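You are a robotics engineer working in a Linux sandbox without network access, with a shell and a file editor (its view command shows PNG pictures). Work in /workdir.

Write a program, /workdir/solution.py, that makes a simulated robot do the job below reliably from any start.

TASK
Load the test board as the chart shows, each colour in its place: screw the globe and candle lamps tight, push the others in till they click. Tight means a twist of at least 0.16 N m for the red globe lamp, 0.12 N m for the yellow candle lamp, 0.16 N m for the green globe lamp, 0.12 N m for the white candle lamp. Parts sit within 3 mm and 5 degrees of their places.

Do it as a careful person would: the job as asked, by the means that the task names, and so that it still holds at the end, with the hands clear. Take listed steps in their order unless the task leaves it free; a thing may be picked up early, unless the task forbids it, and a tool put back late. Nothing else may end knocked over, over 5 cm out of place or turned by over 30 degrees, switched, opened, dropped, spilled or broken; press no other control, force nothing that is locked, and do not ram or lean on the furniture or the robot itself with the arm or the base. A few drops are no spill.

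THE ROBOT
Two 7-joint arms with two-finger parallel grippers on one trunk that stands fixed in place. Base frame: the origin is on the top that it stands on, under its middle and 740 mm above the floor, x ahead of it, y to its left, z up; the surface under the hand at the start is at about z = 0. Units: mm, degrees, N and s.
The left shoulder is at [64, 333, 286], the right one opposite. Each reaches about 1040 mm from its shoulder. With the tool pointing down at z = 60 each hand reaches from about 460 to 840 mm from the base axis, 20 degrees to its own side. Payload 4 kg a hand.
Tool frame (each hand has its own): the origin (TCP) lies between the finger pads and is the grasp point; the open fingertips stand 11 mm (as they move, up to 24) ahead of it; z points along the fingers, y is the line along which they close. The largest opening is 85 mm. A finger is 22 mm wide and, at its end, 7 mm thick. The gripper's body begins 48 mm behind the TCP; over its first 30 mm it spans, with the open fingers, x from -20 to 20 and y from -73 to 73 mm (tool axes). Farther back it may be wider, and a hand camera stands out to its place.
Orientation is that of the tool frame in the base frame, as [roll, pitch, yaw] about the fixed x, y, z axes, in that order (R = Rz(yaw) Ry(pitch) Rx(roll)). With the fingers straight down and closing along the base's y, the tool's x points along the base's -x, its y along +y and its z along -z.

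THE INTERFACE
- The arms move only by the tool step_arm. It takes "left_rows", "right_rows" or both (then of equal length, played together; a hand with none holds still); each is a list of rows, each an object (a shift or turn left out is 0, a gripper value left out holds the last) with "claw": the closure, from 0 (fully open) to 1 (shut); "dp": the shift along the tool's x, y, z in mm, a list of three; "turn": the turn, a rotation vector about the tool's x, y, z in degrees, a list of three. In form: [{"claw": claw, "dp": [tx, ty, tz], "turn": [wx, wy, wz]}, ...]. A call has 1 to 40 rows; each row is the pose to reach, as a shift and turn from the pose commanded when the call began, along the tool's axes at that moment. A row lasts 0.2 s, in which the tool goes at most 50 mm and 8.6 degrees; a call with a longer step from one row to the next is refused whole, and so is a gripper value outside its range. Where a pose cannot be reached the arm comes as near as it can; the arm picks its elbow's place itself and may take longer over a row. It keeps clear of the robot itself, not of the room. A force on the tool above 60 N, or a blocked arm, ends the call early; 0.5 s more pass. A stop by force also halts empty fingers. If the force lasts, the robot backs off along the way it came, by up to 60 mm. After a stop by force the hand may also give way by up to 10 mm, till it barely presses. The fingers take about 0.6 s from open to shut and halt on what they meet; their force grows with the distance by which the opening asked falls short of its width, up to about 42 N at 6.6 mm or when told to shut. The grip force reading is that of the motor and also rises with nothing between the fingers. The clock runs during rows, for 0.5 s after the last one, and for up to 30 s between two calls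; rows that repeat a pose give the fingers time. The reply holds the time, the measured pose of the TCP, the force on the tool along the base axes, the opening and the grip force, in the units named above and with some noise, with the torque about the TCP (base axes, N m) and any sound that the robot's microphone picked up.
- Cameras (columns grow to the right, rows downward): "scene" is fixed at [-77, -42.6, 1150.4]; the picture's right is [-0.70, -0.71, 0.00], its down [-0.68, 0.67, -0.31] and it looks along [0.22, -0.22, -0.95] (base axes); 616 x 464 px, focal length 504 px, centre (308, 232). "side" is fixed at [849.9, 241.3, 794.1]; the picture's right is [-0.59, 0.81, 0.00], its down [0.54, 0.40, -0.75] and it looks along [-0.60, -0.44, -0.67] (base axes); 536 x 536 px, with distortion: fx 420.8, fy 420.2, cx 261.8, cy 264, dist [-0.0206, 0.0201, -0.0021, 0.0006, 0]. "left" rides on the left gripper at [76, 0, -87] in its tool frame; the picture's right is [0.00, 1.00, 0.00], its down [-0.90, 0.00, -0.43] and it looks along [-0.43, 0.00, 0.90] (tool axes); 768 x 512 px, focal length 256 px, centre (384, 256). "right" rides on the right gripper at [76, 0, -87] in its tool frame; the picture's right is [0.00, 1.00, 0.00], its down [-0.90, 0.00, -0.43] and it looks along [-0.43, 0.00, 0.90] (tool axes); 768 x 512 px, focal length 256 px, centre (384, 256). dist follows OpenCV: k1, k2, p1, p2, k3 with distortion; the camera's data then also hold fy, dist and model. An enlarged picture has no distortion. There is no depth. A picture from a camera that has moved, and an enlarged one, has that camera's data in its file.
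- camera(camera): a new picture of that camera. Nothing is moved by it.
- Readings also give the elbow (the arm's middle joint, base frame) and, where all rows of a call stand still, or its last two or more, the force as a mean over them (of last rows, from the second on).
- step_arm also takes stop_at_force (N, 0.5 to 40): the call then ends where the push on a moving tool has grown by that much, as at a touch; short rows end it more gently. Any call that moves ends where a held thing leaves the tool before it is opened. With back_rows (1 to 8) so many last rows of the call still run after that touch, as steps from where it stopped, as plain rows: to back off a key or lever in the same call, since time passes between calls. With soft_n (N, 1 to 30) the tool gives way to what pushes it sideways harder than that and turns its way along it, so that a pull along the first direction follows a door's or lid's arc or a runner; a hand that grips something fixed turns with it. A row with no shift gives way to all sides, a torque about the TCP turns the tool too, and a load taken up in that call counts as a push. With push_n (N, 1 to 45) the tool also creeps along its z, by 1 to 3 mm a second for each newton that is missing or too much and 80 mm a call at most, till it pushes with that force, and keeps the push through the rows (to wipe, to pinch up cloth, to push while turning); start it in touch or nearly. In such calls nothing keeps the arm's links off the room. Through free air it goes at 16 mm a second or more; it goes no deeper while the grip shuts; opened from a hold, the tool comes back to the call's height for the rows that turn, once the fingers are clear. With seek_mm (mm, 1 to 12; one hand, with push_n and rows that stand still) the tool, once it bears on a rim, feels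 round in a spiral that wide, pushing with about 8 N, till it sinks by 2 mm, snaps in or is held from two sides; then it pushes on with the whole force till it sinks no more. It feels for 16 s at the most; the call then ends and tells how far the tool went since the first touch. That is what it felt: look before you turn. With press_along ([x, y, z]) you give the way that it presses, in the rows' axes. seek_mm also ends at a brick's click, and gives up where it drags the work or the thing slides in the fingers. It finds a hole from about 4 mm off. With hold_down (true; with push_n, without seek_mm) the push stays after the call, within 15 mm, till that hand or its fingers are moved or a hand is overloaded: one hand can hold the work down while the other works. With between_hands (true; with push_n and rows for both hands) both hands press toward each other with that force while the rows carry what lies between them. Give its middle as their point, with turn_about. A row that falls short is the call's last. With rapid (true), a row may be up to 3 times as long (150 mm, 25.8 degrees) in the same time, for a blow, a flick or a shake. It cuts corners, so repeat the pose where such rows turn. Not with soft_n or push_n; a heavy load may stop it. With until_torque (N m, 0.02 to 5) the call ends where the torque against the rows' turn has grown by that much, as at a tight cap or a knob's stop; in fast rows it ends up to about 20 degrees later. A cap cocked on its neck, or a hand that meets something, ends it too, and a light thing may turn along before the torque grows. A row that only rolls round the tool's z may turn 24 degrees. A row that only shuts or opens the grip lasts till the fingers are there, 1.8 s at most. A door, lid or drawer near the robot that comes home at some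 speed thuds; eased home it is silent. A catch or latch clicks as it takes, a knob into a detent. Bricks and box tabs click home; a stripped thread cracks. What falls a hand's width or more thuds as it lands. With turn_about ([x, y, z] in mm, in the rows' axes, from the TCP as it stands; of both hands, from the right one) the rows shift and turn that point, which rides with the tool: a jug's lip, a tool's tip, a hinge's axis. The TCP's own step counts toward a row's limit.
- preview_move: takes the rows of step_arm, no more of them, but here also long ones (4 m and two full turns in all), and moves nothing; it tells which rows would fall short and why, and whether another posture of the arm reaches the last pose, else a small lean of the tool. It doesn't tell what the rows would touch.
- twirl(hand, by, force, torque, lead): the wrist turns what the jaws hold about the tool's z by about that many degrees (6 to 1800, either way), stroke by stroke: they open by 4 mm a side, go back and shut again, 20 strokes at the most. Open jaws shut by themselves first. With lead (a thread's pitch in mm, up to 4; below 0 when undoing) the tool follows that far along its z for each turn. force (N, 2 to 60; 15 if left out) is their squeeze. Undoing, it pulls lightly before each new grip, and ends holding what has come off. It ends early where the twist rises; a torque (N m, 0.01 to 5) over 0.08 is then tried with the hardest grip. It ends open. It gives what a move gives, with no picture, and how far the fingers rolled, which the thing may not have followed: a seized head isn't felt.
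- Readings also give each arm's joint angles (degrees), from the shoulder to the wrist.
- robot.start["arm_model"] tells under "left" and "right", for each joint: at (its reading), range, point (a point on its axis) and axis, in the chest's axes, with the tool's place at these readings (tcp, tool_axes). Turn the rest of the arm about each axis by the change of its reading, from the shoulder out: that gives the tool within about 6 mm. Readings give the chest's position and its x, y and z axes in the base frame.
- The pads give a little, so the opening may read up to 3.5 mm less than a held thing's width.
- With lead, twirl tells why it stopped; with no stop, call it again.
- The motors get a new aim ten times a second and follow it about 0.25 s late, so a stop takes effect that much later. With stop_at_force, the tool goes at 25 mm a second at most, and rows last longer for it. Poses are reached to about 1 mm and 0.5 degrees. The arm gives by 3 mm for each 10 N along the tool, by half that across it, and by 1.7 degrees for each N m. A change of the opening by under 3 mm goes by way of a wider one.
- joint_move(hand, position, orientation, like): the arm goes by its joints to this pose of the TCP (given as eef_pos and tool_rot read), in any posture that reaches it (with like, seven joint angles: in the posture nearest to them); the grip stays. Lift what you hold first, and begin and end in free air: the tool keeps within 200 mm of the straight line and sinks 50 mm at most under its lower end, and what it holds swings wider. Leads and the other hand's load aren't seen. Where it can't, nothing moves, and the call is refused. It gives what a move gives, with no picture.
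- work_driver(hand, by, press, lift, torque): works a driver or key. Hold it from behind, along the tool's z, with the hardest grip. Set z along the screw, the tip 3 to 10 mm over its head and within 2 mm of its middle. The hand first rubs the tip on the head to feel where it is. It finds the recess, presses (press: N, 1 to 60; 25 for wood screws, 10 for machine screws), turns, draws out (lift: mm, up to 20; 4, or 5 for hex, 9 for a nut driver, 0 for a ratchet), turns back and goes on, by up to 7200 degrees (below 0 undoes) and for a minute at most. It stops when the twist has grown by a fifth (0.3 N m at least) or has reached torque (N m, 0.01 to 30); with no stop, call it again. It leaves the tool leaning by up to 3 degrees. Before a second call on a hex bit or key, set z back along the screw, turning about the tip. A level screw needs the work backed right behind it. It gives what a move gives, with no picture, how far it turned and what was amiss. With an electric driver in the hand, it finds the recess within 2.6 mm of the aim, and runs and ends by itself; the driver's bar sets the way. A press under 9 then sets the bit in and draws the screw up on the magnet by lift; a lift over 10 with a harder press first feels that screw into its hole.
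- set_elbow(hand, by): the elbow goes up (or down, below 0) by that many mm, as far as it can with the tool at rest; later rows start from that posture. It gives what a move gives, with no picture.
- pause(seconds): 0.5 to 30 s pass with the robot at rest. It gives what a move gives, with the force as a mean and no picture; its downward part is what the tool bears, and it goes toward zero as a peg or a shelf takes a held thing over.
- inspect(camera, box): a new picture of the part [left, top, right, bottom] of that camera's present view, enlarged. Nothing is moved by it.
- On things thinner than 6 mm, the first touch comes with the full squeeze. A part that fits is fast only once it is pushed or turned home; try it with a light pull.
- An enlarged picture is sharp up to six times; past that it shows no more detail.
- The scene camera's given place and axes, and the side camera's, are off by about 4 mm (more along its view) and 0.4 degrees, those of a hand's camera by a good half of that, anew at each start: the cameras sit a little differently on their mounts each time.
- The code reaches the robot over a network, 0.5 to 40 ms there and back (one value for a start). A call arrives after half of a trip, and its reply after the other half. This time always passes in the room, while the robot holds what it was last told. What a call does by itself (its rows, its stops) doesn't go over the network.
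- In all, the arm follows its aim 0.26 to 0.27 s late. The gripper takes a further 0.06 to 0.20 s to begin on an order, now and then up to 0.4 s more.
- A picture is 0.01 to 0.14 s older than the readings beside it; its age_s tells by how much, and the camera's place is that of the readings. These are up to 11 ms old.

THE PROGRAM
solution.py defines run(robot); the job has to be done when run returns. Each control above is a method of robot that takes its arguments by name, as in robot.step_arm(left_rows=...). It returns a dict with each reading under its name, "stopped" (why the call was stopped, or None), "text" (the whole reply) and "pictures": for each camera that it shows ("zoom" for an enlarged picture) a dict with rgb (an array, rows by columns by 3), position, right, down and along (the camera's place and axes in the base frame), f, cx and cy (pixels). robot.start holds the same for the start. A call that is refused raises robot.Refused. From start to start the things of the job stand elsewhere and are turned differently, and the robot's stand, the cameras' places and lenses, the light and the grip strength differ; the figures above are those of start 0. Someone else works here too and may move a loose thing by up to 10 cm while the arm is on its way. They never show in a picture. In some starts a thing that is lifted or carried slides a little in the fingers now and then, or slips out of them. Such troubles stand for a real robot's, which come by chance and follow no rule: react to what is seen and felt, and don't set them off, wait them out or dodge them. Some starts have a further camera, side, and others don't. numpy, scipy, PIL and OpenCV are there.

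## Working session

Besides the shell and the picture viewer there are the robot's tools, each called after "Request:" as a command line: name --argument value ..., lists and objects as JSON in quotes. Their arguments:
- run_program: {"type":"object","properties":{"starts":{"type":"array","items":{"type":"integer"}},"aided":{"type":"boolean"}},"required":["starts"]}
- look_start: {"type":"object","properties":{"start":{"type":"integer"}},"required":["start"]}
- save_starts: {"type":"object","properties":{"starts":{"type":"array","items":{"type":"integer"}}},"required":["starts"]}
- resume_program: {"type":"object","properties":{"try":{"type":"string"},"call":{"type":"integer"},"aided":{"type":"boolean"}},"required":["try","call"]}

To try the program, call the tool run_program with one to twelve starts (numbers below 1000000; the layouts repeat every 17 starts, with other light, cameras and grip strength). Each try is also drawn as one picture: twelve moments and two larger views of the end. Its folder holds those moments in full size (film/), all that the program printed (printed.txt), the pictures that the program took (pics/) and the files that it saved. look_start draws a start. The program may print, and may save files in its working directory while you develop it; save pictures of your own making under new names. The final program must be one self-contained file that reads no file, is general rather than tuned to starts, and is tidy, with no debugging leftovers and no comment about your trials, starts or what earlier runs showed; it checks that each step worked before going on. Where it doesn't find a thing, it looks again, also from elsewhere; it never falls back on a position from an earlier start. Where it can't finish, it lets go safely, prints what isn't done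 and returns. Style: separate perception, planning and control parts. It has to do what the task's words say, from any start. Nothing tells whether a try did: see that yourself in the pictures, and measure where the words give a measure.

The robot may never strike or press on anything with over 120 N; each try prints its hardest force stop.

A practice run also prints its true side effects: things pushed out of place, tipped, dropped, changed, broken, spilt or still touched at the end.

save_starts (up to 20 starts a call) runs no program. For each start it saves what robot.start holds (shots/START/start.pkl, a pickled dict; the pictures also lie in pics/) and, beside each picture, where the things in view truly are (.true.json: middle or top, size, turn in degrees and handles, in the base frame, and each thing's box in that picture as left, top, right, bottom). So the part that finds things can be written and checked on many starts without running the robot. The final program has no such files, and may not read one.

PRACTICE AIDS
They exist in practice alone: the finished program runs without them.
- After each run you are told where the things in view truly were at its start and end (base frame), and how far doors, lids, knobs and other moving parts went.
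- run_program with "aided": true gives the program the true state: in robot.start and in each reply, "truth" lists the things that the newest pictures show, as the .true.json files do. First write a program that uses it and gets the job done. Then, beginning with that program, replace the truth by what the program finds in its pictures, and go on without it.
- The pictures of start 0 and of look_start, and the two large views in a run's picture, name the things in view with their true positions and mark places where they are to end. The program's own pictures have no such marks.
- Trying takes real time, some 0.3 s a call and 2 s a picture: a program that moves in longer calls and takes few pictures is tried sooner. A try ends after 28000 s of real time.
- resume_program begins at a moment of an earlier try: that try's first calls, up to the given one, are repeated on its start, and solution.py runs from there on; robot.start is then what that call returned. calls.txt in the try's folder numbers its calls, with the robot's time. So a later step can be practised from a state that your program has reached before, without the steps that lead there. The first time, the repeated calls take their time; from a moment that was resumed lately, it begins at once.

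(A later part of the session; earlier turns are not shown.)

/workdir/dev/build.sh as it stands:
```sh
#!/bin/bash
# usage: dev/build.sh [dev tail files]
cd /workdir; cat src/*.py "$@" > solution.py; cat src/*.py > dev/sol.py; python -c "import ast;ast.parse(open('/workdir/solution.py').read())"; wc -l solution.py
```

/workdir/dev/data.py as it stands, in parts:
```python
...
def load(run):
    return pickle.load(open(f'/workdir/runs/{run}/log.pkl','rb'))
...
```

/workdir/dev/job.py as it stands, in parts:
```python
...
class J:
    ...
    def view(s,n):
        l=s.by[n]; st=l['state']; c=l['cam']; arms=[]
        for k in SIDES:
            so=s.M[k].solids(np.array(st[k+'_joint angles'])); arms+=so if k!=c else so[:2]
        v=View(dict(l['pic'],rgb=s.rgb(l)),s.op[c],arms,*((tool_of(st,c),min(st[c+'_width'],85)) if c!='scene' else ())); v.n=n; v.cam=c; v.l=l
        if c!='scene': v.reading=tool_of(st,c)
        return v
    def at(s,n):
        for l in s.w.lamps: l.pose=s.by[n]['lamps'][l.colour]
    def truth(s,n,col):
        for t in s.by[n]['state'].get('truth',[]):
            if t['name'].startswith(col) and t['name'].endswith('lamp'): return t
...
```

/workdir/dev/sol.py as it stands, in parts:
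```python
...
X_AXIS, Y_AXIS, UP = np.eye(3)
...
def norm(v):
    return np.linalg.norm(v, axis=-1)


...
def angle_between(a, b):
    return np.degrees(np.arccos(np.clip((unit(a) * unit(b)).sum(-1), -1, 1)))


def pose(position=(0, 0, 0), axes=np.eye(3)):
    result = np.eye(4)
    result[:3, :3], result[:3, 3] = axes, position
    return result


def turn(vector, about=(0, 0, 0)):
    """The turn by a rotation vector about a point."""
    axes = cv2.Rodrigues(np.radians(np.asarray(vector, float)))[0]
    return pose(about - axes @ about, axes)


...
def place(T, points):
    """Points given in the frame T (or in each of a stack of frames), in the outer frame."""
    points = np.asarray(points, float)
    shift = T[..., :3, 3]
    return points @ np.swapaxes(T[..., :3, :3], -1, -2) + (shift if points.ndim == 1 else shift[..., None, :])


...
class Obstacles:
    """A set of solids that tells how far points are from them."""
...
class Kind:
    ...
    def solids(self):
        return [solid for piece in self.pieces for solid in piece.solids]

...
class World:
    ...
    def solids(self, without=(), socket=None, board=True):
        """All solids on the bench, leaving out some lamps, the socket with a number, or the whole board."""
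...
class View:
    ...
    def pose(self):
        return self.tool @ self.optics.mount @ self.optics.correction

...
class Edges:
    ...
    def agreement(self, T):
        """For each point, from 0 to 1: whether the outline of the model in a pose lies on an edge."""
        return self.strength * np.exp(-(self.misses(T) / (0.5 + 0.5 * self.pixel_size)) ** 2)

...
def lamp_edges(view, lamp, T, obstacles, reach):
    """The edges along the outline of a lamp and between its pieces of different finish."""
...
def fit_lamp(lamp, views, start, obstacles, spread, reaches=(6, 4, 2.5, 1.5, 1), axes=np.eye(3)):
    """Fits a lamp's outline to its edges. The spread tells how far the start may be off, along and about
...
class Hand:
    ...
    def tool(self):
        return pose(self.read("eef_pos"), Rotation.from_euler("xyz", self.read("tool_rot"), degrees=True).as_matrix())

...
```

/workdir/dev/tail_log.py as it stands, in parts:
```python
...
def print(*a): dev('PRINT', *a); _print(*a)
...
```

```bash
cd /workdir && cat dev/h2.py dev/h3.py dev/h4.py dev/g1.py dev/two.sh; cat dev/data.py | head -40; for r in 011_start1 011_start16; do grep measure_held runs/$r/dev.txt | cut -c1-200 | head -30; done
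```

```text
from job import *
j=J(sys.argv[1]); w=j.w
def err(l,T,t):
    c=l.kind.corners; return f"{place(T,(c.min(0)+c.max(0))/2)-t['centre']} t{angle_between(T[:3,2],UP):.1f}/{t['tilt']} y{wrap(heading(T[:3,0])-t['yaw'],180):.0f}"
prev=None; ims=[]; held0=None
for l in j.log:
    if l['key']!='zoom': continue
    tag=l['tag'].split(':'); n=l['n']
    if not l['held']: prev=l; held0=None; continue
    c=l['held'][0]; L=j.L[c]; t=j.truth(n,c); j.at(n); v=j.view(n)
    if held0 is None:
        tp=j.truth(prev['n'],c)
        if tp['tilt']: continue
        T0=j.true_pose(prev['n'],c); 
        if abs(wrap(heading(T0[:3,0])-heading(L.pose[:3,0])))>90: T0=T0@turn(UP*180)
        held0=l['held'][1]@inverse(L.pose)@T0; k=0
    k+=1
    if k>2: continue
    ob=Obstacles(w.solids(without=[L])); ax=v.tool[:3,:3]
    out=f"{n} {c:6s}"
    for slide in (0,6):
        T=raised(v.tool@held0,slide)
        q0,A=fit_lamp(L,[v],T,ob,(.5,.3,.5,.5,.7,.7),(1.5,1,1),ax); q1,B=fit_lamp(L,[v],T,ob,(1,.3,5,.5,1.5,.7),axes=ax)
        out+=(f" prior {err(L,T,t)} tight {q0:.2f} {err(L,A,t)}" if not slide else f"\n        slid: tight {q0:.2f}")+f" loose {q1:.2f} {err(L,B,t)}"
        if not slide: ims.append(crop_on(v,L,A,True,320,lamp_edges(v,L,A,ob,1)))
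    print(out)
sheet(ims[:20],'../v/a.png',5)
from job import *
j=J(sys.argv[1]); ims=[]
for n in map(int,sys.argv[2:]):
    l=j.by[n]; v=j.view(n); j.at(n); col,held,wd=l['held']; lamp=j.L[col]
    q,h=measure_held(j.w,lamp,v,held); ob=Obstacles(j.w.solids(without=[lamp]))
    q0,T0=fit_lamp(lamp,[v],v.tool@held,ob,(0.5,0.3,0.5,0.5,0.7,0.7),(1.5,1,1),v.tool[:3,:3])
    print(n,col,round(q0,2),round(q,2),h[:3,3]-held[:3,3],turn_vector(h@inverse(held)))
    ims+=[crop_on(v,lamp,v.tool@held,False),crop_on(v,lamp,v.tool@held,edges=lamp_edges(v,lamp,v.tool@held,ob,1.5)),crop_on(v,lamp,v.tool@h,edges=lamp_edges(v,lamp,v.tool@h,ob,1))]
sheet(ims,'/workdir/v/a.png',3)
from job import *
for run in sys.argv[1:]:
    j=J(run); prev=None; o=[]
    for l in j.log:
        if l['key']!='zoom': continue
        if not l['held']: prev=l; last=None; continue
        c=l['held'][0]; t=j.truth(l['n'],c)
        if last is None:
            tp=j.truth(prev['n'],c); L=j.L[c]; cc=L.kind.corners
            last=place(l['held'][1]@inverse(l['lamps'][c]),tp['centre']) if tp else None; ltilt=tp and tp['tilt']; lw=l['held'][2]
        if not t or last is None: continue
        T=tool_of(l['state'],l['cam']); p=place(inverse(T),t['centre']); w=l['state'][l['cam']+'_width']
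        if norm(p-last)>1.9: o.append(f"{l['n']} {c} {l['tag']} tool-frame d {p-last} world d {T[:3,:3]@(p-last)} tilt {t['tilt']} lean {angle_between(T[:3,2],-UP):.0f} w {lw}->{w}")
        last=p; lw=w
    print(run); print('\n'.join(o))
from data import *
from sol import *
import sol
np.set_printoptions(precision=0,suppress=True,linewidth=200)
def layout(n):
    st=pickle.load(open(f'/workdir/shots/{n}/start.pkl','rb')); T={}
    for j in glob.glob(f'/workdir/shots/{n}/**/*.true.json',recursive=True):
        d=json.load(open(j)); d=d if isinstance(d,list) else d.get('things',d)
        for t in d: T[t['name'].split()[0] if t['name'].endswith('lamp') else t['name']+(str(t['centre'][1]) if 'carrier' in t['name'] else '')]=t
    if glob.glob(f'/workdir/runs/009_start{n}/log.pkl'): T.update(truth(load(f'009_start{n}')))
    M={s:ArmModel(st,s) for s in SIDES}; w=World([M[s].column for s in SIDES])
    fp=lambda t:flat_pose(*t['centre'][:2],t['yaw']+90)
    for k,t in T.items():
        if 'crate' in k: w.crate=fp(t)
        if 'chart' in k: w.chart=fp(t)
        if 'carrier' in k: w.carriers.append(fp(t))
    w.board=flat_pose(286.9,w.crate[1,3]+460 if w.crate is not None else round(np.mean([c[1,3] for c in w.carriers])/50)*50)
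    sock=dict(zip('black pink blue purple orange teal red yellow green white'.split(),range(10)))
    for l in w.lamps:
        l.socket=sock[l.colour]; t=T.get(l.colour)
        if t and not t.get('tilt'): l.pose=flat_pose(*t['centre'][:2],t['yaw'],t['foot_top_z'][0])
    for l in w.lamps:
        if l.pose is None and l.colour in T:
            fn=f'/workdir/runs/009_start{n}/lying.pkl'
            if not glob.glob(fn):
                import p6; D,_,V,w2=p6.setup(f'009_start{n}')
                for a,b in zip(w2.lamps,w.lamps): a.pose=b.pose
                P=LampSearch(w2,w2.lamps[w.lamps.index(l)],V).find(np.array(T[l.colour]['centre']),50)[1]; pickle.dump(P,open(fn,'wb'))
            l.pose=pickle.load(open(fn,'rb'))
    return st,M,w
def home(st,M,w,s): return plan_parking(w,M[s])
def routers(M,w,l,H): return {s:Router(w,M[s],M[o].solids(H[o].joints),[l],l.socket) for s,o in (SIDES,SIDES[::-1])}
def try_plan(st,M,w,l,H):
    return plan_transfer(w,l,routers(M,w,l,H),H,likely_side(M,[l.pose[:3,3],w.seat(l)[:3,3]],None))
if __name__=='__main__':
  for n in sys.argv[1:]:
    st,M,w=layout(n); H={s:home(st,M,w,s) for s in SIDES}; o=f'{n} by{w.board[1,3]:.0f}'; t=time.time()
    for l in sorted(w.lamps,key=lambda l:(not l.kind.lead,l.pose is None or l.pose[2,2]>.97)):
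        if l.pose is None: o+=f' {l.colour[:3]}?'; continue
        o+=f' {l.colour[:3]}'+('*' if l.pose[2,2]<.97 else '')
        for k in range(3):
            tr=try_plan(st,M,w,l,H)
            o+=':'+(f'{tr.side[0]}{tr.grip.lean:.0f}c{tr.cost:.1f}' if tr else f'FAIL{l.pose[:3,3]}')
            if not tr or tr.into_socket: break
            l.pose=tr.target; o+=f'->{l.pose[:2,3]}T{angle_between(l.pose[:3,2],UP):.0f}'
        l.pose=w.seat(l)
    print(o,'%.0fs'%(time.time()-t),flush=True)
#!/bin/bash
cd /workdir; dev/build.sh >/dev/null; cd dev; export OMP_NUM_THREADS=1 OPENBLAS_NUM_THREADS=1
s=$1; shift; a=(); b=(); i=0; for x in "$@"; do if ((i%2)); then b+=($x); else a+=($x); fi; i=$((i+1)); done
python $s "${a[@]}" > ../v/o1.txt 2>&1 & python $s "${b[@]}" > ../v/o2.txt 2>&1; wait; cat ../v/o1.txt ../v/o2.txt
import sys; sys.path.insert(0,'/workdir/dev')
import pickle,glob,json,re,time
import numpy as np, cv2
from vw import sheet
def load(run):
    return pickle.load(open(f'/workdir/runs/{run}/log.pkl','rb'))
def runs(n): return sorted([p.split('/')[-2] for p in glob.glob(f'/workdir/runs/{n}_start*/log.pkl')],key=lambda s:int(s.split('start')[1]))
def truth(D):
    T={}
    for l in D['log']:
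        for t in l['state'].get('truth',[]):
            k=t['name'].split()[0] if t['name'].endswith('lamp') else t['name']+(str(t['centre'][1]) if 'carrier' in t['name'] else '')
            T[k]=t
    return T
def proj(p,X):
    d=np.atleast_2d(X)-p['position']; z=d@p['along']
    return np.c_[p['cx']+p['f']*(d@p['right'])/z,p['cy']+p['f']*(d@p['down'])/z],z
from scipy.spatial.transform import Rotation as Rot
def tool_of(st,s):
    import sol
    return sol.pose(st[s+'_eef_pos'],Rot.from_euler('xyz',st[s+'_tool_rot'],degrees=True).as_matrix())
def views_of(D,filt=lambda l:True):
    import sol
    op={c:sol.Optics(sol.HAND_CAMERA if c!='scene' else sol.camera_pose([l for l in D['log'] if l['cam']=='scene'][0]['pic'])) for c in('left','right','scene')}; models={s:sol.ArmModel(D['start'],s) for s in sol.SIDES}
    for c in op: op[c].balance([l['pic']['rgb'] for l in D['log'] if l['cam']==c and l['box'] is None][:3])
    V=[]
    for l in D['log']:
        if not filt(l): continue
        st=l['state']; c=l['cam']; arms=[]
        for s in sol.SIDES:
            so=models[s].solids(np.array(st[s+'_joint angles'])); arms+=so if s!=c else so[:2]
        v=sol.View(l['pic'],op[c],arms,*((tool_of(st,c),st[c+'_width']) if c!='scene' else ()))
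        v.tag=l['tag']; v.cam=c; V.append(v)
    return V
PAL=np.array([(60,40,60),(128,128,128),(255,255,255),(0,0,0),(255,0,0),(255,140,0),(255,255,0),(0,255,0),(0,90,60),(0,230,255),(0,0,255),(150,0,220),(255,150,200),(90,70,20)],np.uint8)
def draw_lamp(im,view,lamp,T,col=(255,255,0)):
    import sol
    for pc in lamp.kind.pieces:
        h=cv2.convexHull((view.project(sol.place(T,pc.corners))*16).astype(np.int32)); cv2.polylines(im,[h],True,col,1,cv2.LINE_AA,4)
def lamp_err(lamp,T,t):
[48 134s]    measure_held red q 0.61 d [-0.2  0.  -0.2] [-0.1  0.  -0. ] tip [ 415.1 -315.2   20.7] tilt 0.1 yaw -18.0 ERR(0) [ 0.2 -0.2  0.7] tilt 0 dyaw -25.0 cpu 0.5
[50 138s]    measure_held red q 0.32 d [-0.6  0.4 -3.1] [-0.2  0.2 -0. ] tip [ 147.5 -597.6   41.3] tilt 0.3 yaw -18.2 ERR(0) [-0.3  1.5 -1.7] tilt 1 dyaw -25.2 cpu 0.6
[68 180s]    measure_held red q 0.51 d [ 0.1 -0.1  0.6] [0.  0.1 0. ] tip [ 150.1 -601.4   19.9] tilt 0.3 yaw -18.1 ERR(0) [ 0.3 -0.4  0.9] tilt 0 dyaw -25.1 cpu 0.5
[70 183s]    measure_held red q 0.62 d [-0.1 -0.2  0.1] [0.1 0.1 0. ] tip [ 149.7 -602.4   40.6] tilt 0.3 yaw -18.1 ERR(0) [-0.2 -0.5  1.6] tilt 0 dyaw -25.1 cpu 0.5
[90 224s]    measure_held red q 0.51 d [ 0.4 -0.1  0.1] [ 0.   0.1 -0. ] tip [ 149.8 -602.1   20.4] tilt 0.2 yaw -18.1 ERR(0) [-0.3  0.   0.4] tilt 0 dyaw -25.1 cpu 0.5
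[93 234s]    measure_held red q 0.35 d [-17.5  -0.1  -2.6] [  0.1 -13.6   0. ] tip [341.1 -33.1  83. ] tilt 13.3 yaw -164.6 ERR(0) [ 6.3 -4.1 -5.2] tilt 0 dyaw -24.6 cpu 0.5
[128 288s]    measure_held green q 0.55 d [-0.4 -0.  -0. ] [-0.  -0.2  0. ] tip [ 84.1 170.6  20.9] tilt 0.2 yaw -114.3 ERR(0) [-0.   0.5 -0.1] tilt 0 dyaw -77.3 cpu 0.7
[130 293s]    measure_held green q 0.46 d [-0.2  0.  -0.2] [ 0.1 -0.  -0. ] tip [ 323.4 -195.1   79.8] tilt 0.4 yaw -165.1 ERR(0) [0.3 0.1 0.8] tilt 0 dyaw -77.1 cpu 0.7
[210 430s]    measure_held yellow q 0.64 d [-0.4 -0.1  0.5] [-0.  -0.4 -0. ] tip [533.2 244.5  20.6] tilt 0.3 yaw 144.7 ERR(0) [ 0.1 -0.3 -0.1] tilt 0 dyaw -49.3 cpu 0.6
[212 434s]    measure_held yellow q 0.63 d [-0.8 -0.   0.3] [-0.  -0.6 -0. ] tip [ 326.  -110.5   74.1] tilt 0.8 yaw 90.4 ERR(0) [-0.5 -0.1  0.4] tilt 0 dyaw -49.6 cpu 0.5
[292 610s]    measure_held white q 0.40 d [-0.  -0.1  0.1] [ 0.1 -0.1 -0.1] tip [ 139.6 -419.    21.2] tilt 0.1 yaw -166.0 ERR(0) [-0.5 -0.1  1.5] tilt 0 dyaw -66.0 cpu 0.6
[294 616s]    measure_held white q 0.67 d [ 0.2 -0.1  0.3] [ 0.1 -0.1 -0.2] tip [ 324.2 -274.6   75.8] tilt 0.3 yaw -44.8 ERR(0) [ 0.5 -0.6  1.1] tilt 0 dyaw -65.8 cpu 0.6
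[345 707s]    measure_held pink q 0.76 d [ 0.4  0.  -0.1] [-0.1  0.3 -0. ] tip [ 298.9 -365.5   29.7] tilt 56.0 yaw 74.0 ERR(0) [-0.1  0.5  1. ] tilt 56 dyaw 1.0 cpu 0.5
[348 716s]    measure_held pink q 0.54 d [0.9 0.1 2.7] [-0.1  0.6  0. ] tip [250.7 -61.   65.4] tilt 0.4 yaw -90.0 ERR(0) [ 0.8 -0.2  0.4] tilt 1 dyaw 1.0 cpu 0.6
[372 748s]    measure_held blue q 0.64 d [0.4 0.3 0.3] [-0.3  0.4  0.1] tip [ 358.8 -641.1   20.1] tilt 0.5 yaw -7.0 ERR(0) [-0.2  0.1  0.7] tilt 0 dyaw 0.0 cpu 0.9
[374 754s]    measure_held blue q 0.78 d [-0.1  0.2  0.1] [-0.2 -0.3  0.1] tip [ 249.2 -120.7   68.6] tilt 0.8 yaw 89.7 ERR(0) [ 0.5 -0.6  0.2] tilt 1 dyaw 0.7 cpu 0.8
[380 760s]    measure_held blue q 0.58 d [-0.1 -0.   2.9] [ 0.  -0.7 -0.1] tip [ 247.4 -120.2   55.8] tilt 0.6 yaw 89.7 ERR(0) [-0.4 -0.3  0.3] tilt 1 dyaw -0.3 cpu 0.6
[398 784s]    measure_held black q 0.66 d [ 0.1  0.1 -0.2] [ 0.2  0.3 -0. ] tip [419.8  56.9  21.7] tilt 0.3 yaw 160.3 ERR(0) [ 0.  -0.1  0.2] tilt 0 dyaw 0.3 cpu 0.6
[400 789s]    measure_held black q 0.70 d [-0.  -0.1  0.1] [-0.  -0.1 -0.1] tip [249.4   1.2  67.1] tilt 0.2 yaw 90.2 ERR(0) [-0.4  0.2 -0.4] tilt 0 dyaw 0.2 cpu 0.4
[422 823s]    measure_held orange q 0.62 d [ 0.   0.  -0.3] [-0.1  0.3  0.1] tip [378.2 -65.6  19.5] tilt 0.3 yaw -113.9 ERR(0) [0.1 0.4 0. ] tilt 0 dyaw 1.1 cpu 0.7
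[424 827s]    measure_held orange q 0.73 d [-0.1  0.1  0. ] [-0.2 -0.3  0.1] tip [ 247.1 -239.3   69.1] tilt 0.6 yaw -89.9 ERR(0) [ 0.1 -0.1  0.6] tilt 1 dyaw 1.1 cpu 0.5
[431 834s]    measure_held orange q 0.74 d [-0.1  0.1  0. ] [-0.2 -0.1  0.1] tip [ 248.2 -239.6   57.2] tilt 0.3 yaw -90.1 ERR(0) [ 0.2  0.5 -0.3] tilt 0 dyaw 0.9 cpu 0.8
[455 865s]    measure_held purple q 0.68 d [-0.3 -0.3  0. ] [ 0.2 -0.3 -0. ] tip [120.6  16.5  20.1] tilt 0.4 yaw 95.7 ERR(0) [ 0.4 -0.6  0.1] tilt 1 dyaw 0.7 cpu 0.5
[457 868s]    measure_held purple q 0.66 d [-0.2 -0.1 -0. ] [ 0.1 -0.   0. ] tip [ 250.2 -180.    68.7] tilt 0.3 yaw 89.7 ERR(0) [ 0.1 -0.8  0.7] tilt 1 dyaw 0.7 cpu 0.4
[478 890s]    measure_held teal q 0.71 d [0.9 0.  0.2] [-0.2  0.5 -0. ] tip [ 407.6 -203.5   19.3] tilt 0.8 yaw -133.3 ERR(0) [ 0.3  0.5 -1.2] tilt 1 dyaw -0.3 cpu 0.4
[480 894s]    measure_held teal q 0.75 d [0.3 0.2 0. ] [-0.2  0.2  0.1] tip [ 246.9 -298.2   67.9] tilt 0.6 yaw -90.3 ERR(0) [ 0.1  0.3 -1.6] tilt 0 dyaw -0.3 cpu 0.5
[56 122s]    measure_held red q 0.57 d [0.2 0.2 0.6] [-0.3  0.1 -0. ] tip [ 319.9 -213.    20.2] tilt 0.3 yaw -79.4 ERR(0) [-0.3 -0.2  0.2] tilt 1 dyaw -23.4 cpu 0.5
[58 127s]    measure_held red q 0.53 d [ 0.   0.2 -0.1] [-0.2 -0.1 -0. ] tip [323.8 124.9  79.5] tilt 0.7 yaw -45.1 ERR(0) [ 0.8 -0.7 -0.5] tilt 1 dyaw -24.1 cpu 0.7
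[145 258s]    measure_held yellow q 0.64 d [-0.1  0.4  0.3] [-0.5 -0.3  0. ] tip [115.3 126.4  20. ] tilt 0.7 yaw -147.7 ERR(0) [ 0.2 -0.2  0.2] tilt 1 dyaw 55.3 cpu 0.7
[147 261s]    measure_held yellow q 0.70 d [-0.6  0.2  0.3] [-0.4 -0.5 -0. ] tip [327.7  41.4  76.5] tilt 0.8 yaw 180.0 ERR(0) [ 0.1 -0.7 -0.3] tilt 0 dyaw 55.0 cpu 0.7
[230 391s]    measure_held green q 0.58 d [-0.2 -0.2  0.2] [ 0.2 -0.2 -0. ] tip [450.2 286.7  21.3] tilt 0.3 yaw -129.8 ERR(0) [ 0.3 -0.2  0.3] tilt 0 dyaw -28.8 cpu 0.6
[232 394s]    measure_held green q 0.50 d [-0.3 -0.1  0.2] [ 0.  -0.1  0. ] tip [324.8 -43.9  73.9] tilt 0.2 yaw -179.7 ERR(0) [-0.2 -0.7 -0.1] tilt 0 dyaw -28.7 cpu 0.6
[317 538s]    measure_held white q 0.41 d [-0.5  0.6  0.2] [-0.7 -0.4  0.6] tip [ 228.3 -396.5   20.4] tilt 1.0 yaw -174.5 ERR(0) [-0.8  0.3  0.6] tilt 1 dyaw -9.5 cpu 1.0
[319 544s]    measure_held white q 0.49 d [0.1 0.2 0.1] [-0.2  0.   0.2] tip [ 324.7 -124.    73.4] tilt 0.3 yaw -30.1 ERR(0) [ 0.6 -0.2  0.7] tilt 1 dyaw -10.1 cpu 0.6
[411 709s]    measure_held blue q 0.56 d [-0.5 -0.7  0.9] [ 0.2 -0.9 -0.7] tip [ 308.2 -344.3   28.3] tilt 71.5 yaw -56.8 ERR(0) [ 0.3 -0.1 -0.3] tilt 69 dyaw -18.8 cpu 0.9
[413 713s]    measure_held blue q 0.57 d [-0.6 -0.2  0.7] [ 0.1 -0.7 -0.2] tip [ 203.3 -448.9   44.9] tilt 63.4 yaw -62.0 ERR(0) [-0.8  0.4  0.4] tilt 62 dyaw -24.0 cpu 1.2
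[436 756s]    measure_held blue q 0.44 d [-0.2 -0.3  4. ] [0.1 2.3 0.1] tip [ 204.2 -445.9   19.8] tilt 58.1 yaw -35.4 ERR(0) [ 3.   2.  -1.8] tilt 60 dyaw 1.6 cpu 1.1
[438 764s]    measure_held blue q 0.69 d [-0.4 -0.1  0.1] [ 0.1 -0.1  0. ] tip [247.6  30.   68.7] tilt 0.1 yaw 89.9 ERR(0) [-0.3  0.  -4.8] tilt 2 dyaw 1.9 cpu 0.8
[468 809s]    measure_held orange q 0.65 d [ 0.4 -0.1  0.1] [ 0.1  0.2 -0.1] tip [385.7 175.6  19.7] tilt 0.4 yaw -77.7 ERR(0) [-0.4 -0.5  0.2] tilt 1 dyaw -1.7 cpu 0.8
[470 814s]    measure_held orange q 0.74 d [-0.  0.  0.] [ 0.  -0.2 -0. ] tip [249.6 -92.1  69.9] tilt 0.4 yaw -90.0 ERR(0) [0.7 0.  0.4] tilt 0 dyaw -1.0 cpu 0.9
[491 841s]    measure_held pink q 0.71 d [-0.1  0.3  0.2] [-0.3 -0.3  0. ] tip [152.5 -77.7  20.3] tilt 0.4 yaw 166.6 ERR(0) [0.4 0.2 0.3] tilt 1 dyaw 0.6 cpu 0.5
[493 846s]    measure_held pink q 0.69 d [-0.1  0.1  0.1] [-0.1 -0.2  0. ] tip [250.   90.7  67.4] tilt 0.3 yaw -90.3 ERR(0) [0.1 0.5 0.4] tilt 0 dyaw 0.7 cpu 0.6
[512 869s]    measure_held teal q 0.76 d [0.1 0.  0.1] [ 0.1 -0.   0.2] tip [ 234.7 -279.7   21. ] tilt 0.1 yaw -127.6 ERR(0) [-0.3 -0.6  0.5] tilt 0 dyaw -0.6 cpu 0.6
[514 872s]    measure_held teal q 0.81 d [-0.1  0.1 -0. ] [ 0.  -0.2  0.1] tip [ 246.5 -149.6   66.1] tilt 0.3 yaw -90.3 ERR(0) [-0.3  0.2  0.6] tilt 1 dyaw -0.3 cpu 0.5
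[519 877s]    measure_held teal q 0.86 d [-0.  -0.  -0.1] [-0.1 -0.1 -0. ] tip [ 251.5 -150.2   57.8] tilt 0.3 yaw -89.9 ERR(0) [ 0.3 -0.3  0.3] tilt 0 dyaw 0.1 cpu 0.7
[571 987s]    measure_held black q 0.48 d [4.3 0.  3. ] [-0.1  2.9 -0.2] tip [138.5 274.8  21.1] tilt 2.9 yaw -59.0 ERR(0) [-1.5  2.4  0.5] tilt 1 dyaw -0.0 cpu 0.6
[573 990s]    measure_held black q 0.47 d [ 1.7 -0.  -2.8] [ 0.1 -0.4  0.2] tip [250.1 149.   73.2] tilt 0.6 yaw -89.9 ERR(0) [0.3 2.4 2.7] tilt 3 dyaw 0.1 cpu 0.8
[580 996s]    measure_held black q 0.51 d [ 0.1 -0.  -0. ] [ 0.1 -0.1  0.2] tip [247.9 149.1  58. ] tilt 0.2 yaw -90.0 ERR(0) [0.1 3.1 3.5] tilt 2 dyaw 0.0 cpu 0.6
[588 1019s]    measure_held black q 0.49 d [ 1.6 -0.  -2.8] [ 0.1 -0.3  0.1] tip [250.2 148.2  56.7] tilt 0.5 yaw -90.5 ERR(0) [0.5 2.5 5.2] tilt 2 dyaw -0.5 cpu 0.5
[594 1024s]    measure_held black q 0.68 d [-0.  0. -0.] [-0.1  0.1 -0.1] tip [247.5 148.9  58. ] tilt 0.1 yaw -80.8 ERR(0) [-0.4  2.8  4.5] tilt 2 dyaw 0.2 cpu 0.7
[601 1030s]    measure_held black q 0.44 d [-3.2 -0.   5. ] [0.1 0.4 0.1] tip [248.1 150.5  52.1] tilt 0.7 yaw -98.7 ERR(0) [ 0.5  2.  -0.4] tilt 2 dyaw 0.3 cpu 1.0
[609 1054s]    measure_held black q 0.40 d [ 1.5  0.  -2.8] [ 0.  -0.6  0. ] tip [244.2 148.3  56.9] tilt 0.8 yaw -90.9 ERR(0) [ 0.3  2.  -0.7] tilt 3 dyaw -0.9 cpu 0.7
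[615 1063s]    measure_held black q 0.37 d [ 0. -0.  0.] [0.  0.  0.1] tip [248.1 151.7  57.8] tilt 0.6 yaw -82.0 ERR(0) [ 0.3  3.2 -0.7] tilt 4 dyaw 0.0 cpu 0.7
[620 1070s]    measure_held black q 0.34 d [0. 0. 0.] [-0.1 -0.8 -0.2] tip [249.4 154.7  57.5] tilt 0.4 yaw -98.2 ERR(0) [ 0.7  4.9 -1. ] tilt 6 dyaw -0.2 cpu 0.8
[628 1094s]    measure_held black q 0.45 d [-12.    0.   -9.1] [ -0.2 -10.6  -0.3] tip [253.9 135.8  55.5] tilt 11.0 yaw -72.1 ERR(0) [-0.5 -0.2 -2.9] tilt 11 dyaw -0.1 cpu 0.5
[636 1120s]    measure_held black q 0.47 d [-0.6  0.  -4.1] [ 0.1 -0.6  0. ] tip [143.4 269.6  42.6] tilt 0.7 yaw -59.1 ERR(0) [ 0.8 -1.  -1.9] tilt 6 dyaw -1.1 cpu 0.7
```

```bash
cd /workdir && dev/build.sh >/dev/null && cd dev && python h4.py 010_start0 011_start1 011_start4 011_start11 011_start16 | cut -c1-190
```

```text
010_start0
234 blue plug_in tool-frame d [-2.7 -0.4 -0.2] world d [-2.6 -0.3  0.5] tilt 8 lean 7 w 49.4->49.4
275 blue pick:blue tool-frame d [-0.6 -1.   1.6] world d [-1.3  0.9 -1.1] tilt 58 lean 26 w 48.3->49.1
355 teal pick:teal tool-frame d [ 0.5 -0.4  2. ] world d [ 0.5  0.2 -2.1] tilt 0 lean 25 w 12.4->12.3
595 green pick:green tool-frame d [-0.1  0.9  2.6] world d [-0.3  0.9 -2.6] tilt 0 lean 0 w 48.5->48.3
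011_start1
50 red set_down tool-frame d [ 0.8 -0.3 -5.5] world d [ 0.3 -0.8  5.5] tilt 1 lean 0 w 48.3->48.1
93 red start_thread tool-frame d [ 0.2  0.7 -7. ] world d [0.2 0.6 7. ] tilt 0 lean 1 w 48.6->47.9
348 pink plug_in tool-frame d [ 0.8 -0.3  1.8] world d [ 0.1 -1.  -1.7] tilt 1 lean 54 w 16.2->16.2
380 blue plug_in tool-frame d [1.1 0.1 2.8] world d [ 0.4 -0.2 -3. ] tilt 1 lean 12 w 48.1->48.1
011_start4

011_start11
134 green start_thread tool-frame d [ 0.6  0.9 -4.9] world d [1.  0.  4.9] tilt 0 lean 0 w 48.3->47.8
011_start16
609 black plug_in tool-frame d [ 2.1  0.  -2.6] world d [0.  0.3 3.4] tilt 3 lean 33 w 12.0->12.0
636 black set_down tool-frame d [ 0.3 -0.8 -1.8] world d [-0.1 -1.3  1.4] tilt 6 lean 45 w 12.0->12.0
```

```bash
cd /workdir && cat > dev/h5.py <<'E'
"candidates of in-hand fits with true priors and perturbed ones -> pickle"
from job import *
out=[]
for run in sys.argv[1:]:
    j=J(run); held0=None
    for l in j.log:
        if l['key']!='zoom': continue
        if not l['held']: held0=None; continue
        n=l['n']; c=l['held'][0]; L=j.L[c]; t=j.truth(n,c); j.at(n); v=j.view(n)
        if held0 is None: held0=l['held'][1]
        if not t: continue
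        T=v.tool@held0; cc=L.kind.corners; mid=(cc.min(0)+cc.max(0))/2
        if abs(angle_between(T[:3,2],UP)-t['tilt'])>2.5: continue
        T=pose(t['centre']-place(T,mid))@T
        ob=Obstacles(j.w.solids(without=[L])); ax=v.tool[:3,:3]
        rnd=np.random.default_rng(n)
        for real in (0,rnd.uniform(-8,-3),rnd.uniform(3,9)):
            way=-UP if rnd.random()<.5 else ax[:,2]
            P=pose(-way*real)@T
            C=[]
            def cand(name,S,spread,reaches):
                q,S=fit_lamp(L,[v],S,ob,spread,reaches,ax); e=lamp_edges(v,L,S,ob,1.0)
                C.append((name,q,0 if e is None else len(e.points),0 if e is None else e.agreement(S).sum(),S[:3,3]-T[:3,3],angle_between(S[:3,2],T[:3,2])))
            cand(('p',0),P,(0.5,0.3,0.5,0.5,0.7,0.7),(1.5,1,1))
            for k,w in enumerate([-UP]+[ax[:,2]]*bool(ax[2,2]>-0.95)):
                for s in (-9,-6,-3,3,6,9,12): cand(('s',s),pose(w*s)@P,(0.7,0.3,1.0,0.5,1.0,0.7),(2,1))
            for a in (-14,-9,-4,4,9,14): cand(('t',a),turn(ax[:,1]*a,v.tool[:3,3])@P,(0.7,0.3,1.0,0.5,1.5,0.7),(2,1))
            out.append(dict(run=run,n=n,c=c,real=real,C=C,view=angle_between(place(T,L.kind.heart)-v.eye,-T[:3,2]),lean=angle_between(ax[:,2],-T[:3,2])))
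    pickle.dump([o for o in out if o['run']==run],open(f'/workdir/v/h5_{run}.pkl','wb'))
E
time dev/two.sh h5.py 010_start0 011_start1 011_start4 011_start11 011_start16
```

```text
real	4m22.881s
user	6m42.220s
sys	0m1.698s
```

```bash
cd /workdir && cat > dev/h6.py <<'E'
import pickle,glob,numpy as np
np.set_printoptions(precision=1,suppress=True)
O=[o for f in sorted(glob.glob('/workdir/v/h5_*.pkl')) for o in pickle.load(open(f,'rb'))]
def old(C): return max(C,key=lambda c:c[1] if c[0][0]=='p' else .85*c[1]-.02)
def rule(b,f,m,tp):
    def r(C):
        N=max(c[2] for c in C)+10
        return max(C,key=lambda c:(c[3]-b*c[2])/N*(1 if c[0][0]=='p' else f)-(0 if c[0][0]=='p' else m+(tp if c[0][0]=='t' else 0)))
    return r
def bad(c): return np.linalg.norm(c[4][:2])>1.6 or abs(c[4][2])>2.6
def ev(name,r,show=False):
    B=[(o,r(o['C'])) for o in O]; z=[bad(c) for o,c in B if o['real']==0]; s=[bad(c) for o,c in B if o['real']]; t=sum(c[0][0]=='t' for o,c in B)
    print(name,'still',sum(z),len(z),'slid',sum(s),len(s),'pivots',t)
    if show:
        for o,c in B:
            if bad(c): p=o['C'][0]; g=min(o['C'],key=lambda c:np.linalg.norm(c[4])); print('  ',o['run'][4:],o['n'],o['c'],'lean %.0f view %.0f real %.1f'%(o['lean'],o['view'],o['real']),'| prior q%.2f N%d'%p[1:3],'| got',c[0],'q%.2f N%d'%c[1:3],c[4],'| best q%.2f N%d'%g[1:3],g[4])
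ev('old',old)
for b in (0,.2):
  for f,m in ((.85,.02),(.9,.02),(1,.05),(1,.03)):
    ev(f'{b} {f} {m}',rule(b,f,m,.05))
ev('x',rule(.2,1,.05,.05),True)
E
python dev/h6.py | cut -c1-190
```

```text
old still 10 137 slid 67 274 pivots 20
0 0.85 0.02 still 5 137 slid 72 274 pivots 1
0 0.9 0.02 still 7 137 slid 64 274 pivots 2
0 1 0.05 still 5 137 slid 59 274 pivots 4
0 1 0.03 still 14 137 slid 53 274 pivots 4
0.2 0.85 0.02 still 7 137 slid 60 274 pivots 4
0.2 0.9 0.02 still 7 137 slid 56 274 pivots 4
0.2 1 0.05 still 7 137 slid 53 274 pivots 4
0.2 1 0.03 still 11 137 slid 46 274 pivots 4
x still 7 137 slid 53 274 pivots 4
   start0 110 yellow lean 0 view 39 real -3.3 | prior q0.63 N76 | got ('p', 0) q0.63 N76 [ 1.2 -1.1 -2.1] | best q0.52 N76 [ 0.7 -0.9  0.6]
   start0 110 yellow lean 0 view 39 real 6.1 | prior q0.31 N68 | got ('s', 6) q0.62 N78 [ 1.3 -1.3 -1. ] | best q0.47 N77 [ 0.4 -0.7  1.3]
   start0 208 blue lean 12 view 51 real 7.1 | prior q0.17 N129 | got ('s', 6) q0.64 N134 [1.2 1.3 0.4] | best q0.64 N134 [1.2 1.3 0.4]
   start0 210 blue lean 12 view 51 real -4.4 | prior q0.62 N138 | got ('p', 0) q0.62 N138 [-1.4 -0.4 -3. ] | best q0.62 N135 [ 0.2  0.1 -0. ]
   start0 216 blue lean 12 view 52 real -3.4 | prior q0.66 N138 | got ('p', 0) q0.66 N138 [-0.8  0.1 -3.1] | best q0.69 N134 [-0.2  0.3 -0.9]
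   start0 216 blue lean 12 view 52 real 7.4 | prior q0.12 N127 | got ('s', 6) q0.67 N133 [1.7 0.8 0.2] | best q0.67 N133 [1.7 0.8 0.2]
   start0 221 blue lean 12 view 52 real -5.7 | prior q0.51 N142 | got ('s', -3) q0.63 N139 [-1.8 -0.2 -3. ] | best q0.34 N140 [-1.3 -0.2 -0.7]
   start0 221 blue lean 12 view 52 real 4.6 | prior q0.11 N134 | got ('s', 9) q0.57 N140 [-0.6  0.  -2.9] | best q0.31 N137 [0.  0.1 0.1]
   start0 229 blue lean 12 view 52 real 0.0 | prior q0.34 N136 | got ('s', 3) q0.59 N136 [-1.4 -0.2 -2.8] | best q0.34 N136 [-0.7 -0.1 -0.1]
   start0 229 blue lean 12 view 52 real -3.6 | prior q0.53 N139 | got ('t', -4) q0.68 N140 [-4.  -1.  -3.6] | best q0.24 N137 [-0.2 -0.   0.4]
   start0 318 black lean 0 view 27 real -3.2 | prior q0.58 N81 | got ('p', 0) q0.58 N81 [-0.2 -0.1 -3. ] | best q0.65 N77 [-0.3  0.5 -0.3]
   start0 320 black lean 0 view 27 real -3.9 | prior q0.67 N81 | got ('p', 0) q0.67 N81 [-0.3 -1.2 -3.6] | best q0.71 N78 [-0.3 -0.5 -1.2]
   start0 320 black lean 0 view 27 real 7.2 | prior q0.34 N69 | got ('s', 12) q0.69 N80 [-0.3 -1.5 -3.8] | best q0.69 N79 [-0.3 -0.5 -1.6]
   start0 333 black lean 0 view 27 real -3.4 | prior q0.67 N80 | got ('p', 0) q0.67 N80 [-0.3 -0.7 -3.1] | best q0.71 N78 [-0.3  0.4 -0.8]
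   start0 357 teal lean 24 view 44 real -6.6 | prior q0.71 N121 | got ('s', -3) q0.80 N119 [ 0.1  2.2 -2.9] | best q0.80 N118 [ 0.2  0.  -0.1]
   start0 365 teal lean 24 view 44 real 7.6 | prior q0.44 N108 | got ('s', 12) q0.80 N121 [ 0.2  1.7 -3.3] | best q0.78 N119 [ 0.2 -0.7  0.1]
   start0 391 teal lean 24 view 44 real -8.0 | prior q0.73 N121 | got ('s', -3) q0.79 N120 [-0.3  2.6 -3.2] | best q0.80 N119 [-0.3  0.1  0.2]
   start0 391 teal lean 24 view 44 real 8.6 | prior q0.48 N107 | got ('s', 12) q0.79 N120 [-0.3  2.  -2.4] | best q0.78 N120 [-0.3  0.3 -0.1]
   start0 400 teal lean 24 view 44 real 6.7 | prior q0.42 N102 | got ('s', 9) q0.63 N119 [ 0.7  3.1 -2.7] | best q0.60 N117 [-0.   0.4  0. ]
   start0 444 orange lean 12 view 28 real -3.9 | prior q0.65 N137 | got ('p', 0) q0.65 N137 [ 0.3 -0.3 -3.7] | best q0.72 N130 [-0.8  0.2  1.3]
   start0 444 orange lean 12 view 28 real 3.7 | prior q0.69 N128 | got ('p', 0) q0.69 N128 [-1.6  0.5  2.1] | best q0.72 N132 [-0.2 -0.1  0.8]
   start0 446 orange lean 12 view 29 real -4.4 | prior q0.65 N137 | got ('p', 0) q0.65 N137 [ 0.5 -0.3 -4.4] | best q0.72 N131 [-0.6  0.2  0.7]
   start0 446 orange lean 12 view 29 real 7.4 | prior q0.24 N101 | got ('s', 12) q0.65 N138 [ 1.3 -0.6 -5.2] | best q0.64 N134 [ 1.  -0.4 -0.8]
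   start0 659 orange lean 24 view 13 real -7.9 | prior q0.19 N146 | got ('s', -3) q0.64 N146 [-5.6  0.9 -2.6] | best q0.62 N138 [-0.2  0.2 -0.3]
   start0 659 orange lean 24 view 13 real 3.1 | prior q0.36 N136 | got ('s', 9) q0.63 N148 [-5.   0.8 -2.9] | best q0.62 N138 [-0.4  0.2 -0.2]
   start0 661 orange lean 24 view 12 real -6.9 | prior q0.43 N148 | got ('s', -3) q0.63 N148 [-5.9  0.6 -1.4] | best q0.64 N139 [-0.1  0.1  0.1]
   start0 661 orange lean 24 view 12 real 6.3 | prior q0.15 N140 | got ('s', 12) q0.63 N148 [-7.1  0.6 -0.8] | best q0.65 N138 [-0.5  0.1  0.3]
   start1 292 white lean 36 view 75 real -4.3 | prior q0.23 N91 | got ('s', -3) q0.37 N85 [-1.6  2.   0. ] | best q0.27 N85 [-0.8  0.7 -0.4]
   start1 400 black lean 0 view 26 real -7.0 | prior q0.48 N84 | got ('s', -3) q0.71 N77 [-0.3 -0.9 -3.5] | best q0.68 N76 [-0.3  0.4  0.8]
   start1 400 black lean 0 view 26 real 6.7 | prior q0.34 N67 | got ('s', 12) q0.73 N76 [-0.3 -1.3 -4.5] | best q0.69 N76 [-0.3  0.3  0.1]
   start11 419 teal lean 45 view 12 real 0.0 | prior q0.66 N156 | got ('p', 0) q0.66 N156 [ 2.2  0.1 -0. ] | best q0.66 N156 [ 2.2  0.1 -0. ]
   start11 419 teal lean 45 view 12 real -3.1 | prior q0.51 N158 | got ('s', -3) q0.71 N156 [ 2.7  0.1 -0.3] | best q0.51 N158 [-0.3  0.2 -1.7]
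   start11 419 teal lean 45 view 12 real 7.7 | prior q0.41 N168 | got ('s', 6) q0.71 N156 [2.7 0.1 0.1] | best q0.54 N158 [-0.4  0.2 -1.3]
   start11 425 teal lean 45 view 11 real -7.6 | prior q0.43 N161 | got ('s', -6) q0.72 N156 [ 3.1  0.1 -0.2] | best q0.65 N155 [-0.8  0.1  0.2]
   start11 425 teal lean 45 view 11 real 4.1 | prior q0.37 N153 | got ('s', 6) q0.72 N156 [ 3.1  0.1 -0.3] | best q0.67 N155 [-0.4  0.1  0.2]
   start11 447 blue lean 12 view 50 real -4.8 | prior q0.63 N136 | got ('p', 0) q0.63 N136 [-1.2 -1.3 -3.2] | best q0.68 N132 [-0.1 -0.3 -0.2]
   start11 447 blue lean 12 view 50 real 7.1 | prior q0.19 N122 | got ('s', 6) q0.70 N130 [1.2 1.1 0.9] | best q0.70 N130 [1.2 1.1 0.9]
   start11 485 orange lean 12 view 51 real 5.3 | prior q0.22 N124 | got ('s', 3) q0.63 N121 [-0.7 -1.7  1. ] | best q0.61 N123 [-0.2 -1.1 -1.2]
   start16 317 white lean 24 view 63 real -3.3 | prior q0.32 N82 | got ('s', -3) q0.41 N79 [-1.7 -1.   0.3] | best q0.41 N78 [-1.  -0.8  0.4]
   start16 319 white lean 24 view 63 real 8.2 | prior q0.11 N67 | got ('s', 9) q0.43 N81 [ 2.9 -0.2 -1.1] | best q0.32 N79 [1.3 0.3 1.1]
   start16 436 blue lean 12 view 24 real 0.0 | prior q0.27 N133 | got ('s', 3) q0.53 N135 [ 2.9  2.2 -2.2] | best q0.27 N133 [ 0.1  0.3 -0.2]
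   start16 436 blue lean 12 view 24 real -6.7 | prior q0.13 N138 | got ('s', -3) q0.58 N137 [ 4.6  3.7 -1.5] | best q0.33 N131 [-1.  -1.   1.4]
   start16 436 blue lean 12 view 24 real 5.6 | prior q0.21 N125 | got ('s', 9) q0.54 N134 [ 3.1  2.4 -2.1] | best q0.32 N131 [-1.1 -1.1  1.4]
   start16 571 black lean 36 view 2 real -4.5 | prior q0.43 N27 | got ('p', 0) q0.43 N27 [ 0.  -0.  -4.3] | best q0.42 N26 [-0.1  0.2  0.8]
   start16 571 black lean 36 view 2 real 5.9 | prior q0.04 N18 | got ('s', 9) q0.53 N25 [-0.9  1.6 -2.2] | best q0.50 N24 [-0.   0.1 -0.5]
   start16 573 black lean 36 view 1 real 0.0 | prior q0.31 N25 | got ('t', -9) q0.62 N22 [ -0.1 -14.1   1.1] | best q0.31 N25 [-0.1  0.   0.2]
   start16 573 black lean 36 view 1 real -7.2 | prior q0.27 N25 | got ('t', -9) q0.56 N24 [  0.  -16.   -5.7] | best q0.27 N26 [-0.  -0.1 -0.7]
   start16 573 black lean 36 view 1 real 8.7 | prior q0.31 N25 | got ('t', -9) q0.70 N21 [  0.  -11.6   8.6] | best q0.31 N25 [-0.  -0.1  0.3]
   start16 580 black lean 36 view 1 real 0.0 | prior q0.29 N24 | got ('s', -6) q0.39 N23 [-0.   0.1  5.8] | best q0.29 N24 [ 0.  0. -0.]
   start16 580 black lean 36 view 1 real -7.8 | prior q0.09 N26 | got ('s', -3) q0.31 N26 [-0.   2.5 -3.8] | best q0.27 N25 [ 0.  -0.6  0.8]
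   start16 588 black lean 36 view 1 real 0.0 | prior q0.31 N25 | got ('s', -6) q0.42 N24 [-0.   0.3  5.8] | best q0.31 N25 [ 0.  0. -0.]
   start16 588 black lean 36 view 1 real -3.0 | prior q0.25 N25 | got ('s', -9) q0.42 N24 [-0.   0.3  5.8] | best q0.17 N25 [-0.   0.   0.4]
   start16 594 black lean 36 view 1 real 0.0 | prior q0.24 N23 | got ('s', -3) q0.42 N23 [ 0.  -0.   3.2] | best q0.24 N23 [-0.   0.   0.1]
   start16 594 black lean 36 view 1 real -6.7 | prior q0.09 N25 | got ('s', -3) q0.33 N23 [-0.6  3.6 -2.4] | best q0.29 N25 [-0.   0.2 -0.2]
   start16 594 black lean 36 view 1 real 5.7 | prior q0.40 N22 | got ('p', 0) q0.40 N22 [ 0.  -0.   5.6] | best q0.28 N24 [ 0.  -0.2  0.1]
   start16 609 black lean 36 view 1 real -4.5 | prior q0.34 N26 | got ('p', 0) q0.34 N26 [-0.  -0.1 -4.4] | best q0.32 N24 [-0.  -0.2 -1.2]
   start16 656 black lean 12 view 35 real 7.8 | prior q0.46 N94 | got ('s', 3) q0.57 N100 [ 0.7 -1.6  3.8] | best q0.46 N106 [ 0.4 -1.2 -1. ]
   start16 658 black lean 12 view 36 real -7.3 | prior q0.53 N108 | got ('s', -3) q0.76 N102 [-0.2 -1.9 -3.6] | best q0.76 N101 [-0.3 -0.6 -1.2]
   start4 79 white lean 36 view 76 real -3.4 | prior q0.37 N95 | got ('p', 0) q0.37 N95 [ 0.6  0.1 -2.9] | best q0.36 N95 [ 0.1  0.4 -0.6]
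   start4 325 black lean 0 view 27 real -5.7 | prior q0.75 N81 | got ('p', 0) q0.75 N81 [-0.1  1.  -5.1] | best q0.81 N79 [ 0.  -0.6  0.2]
```

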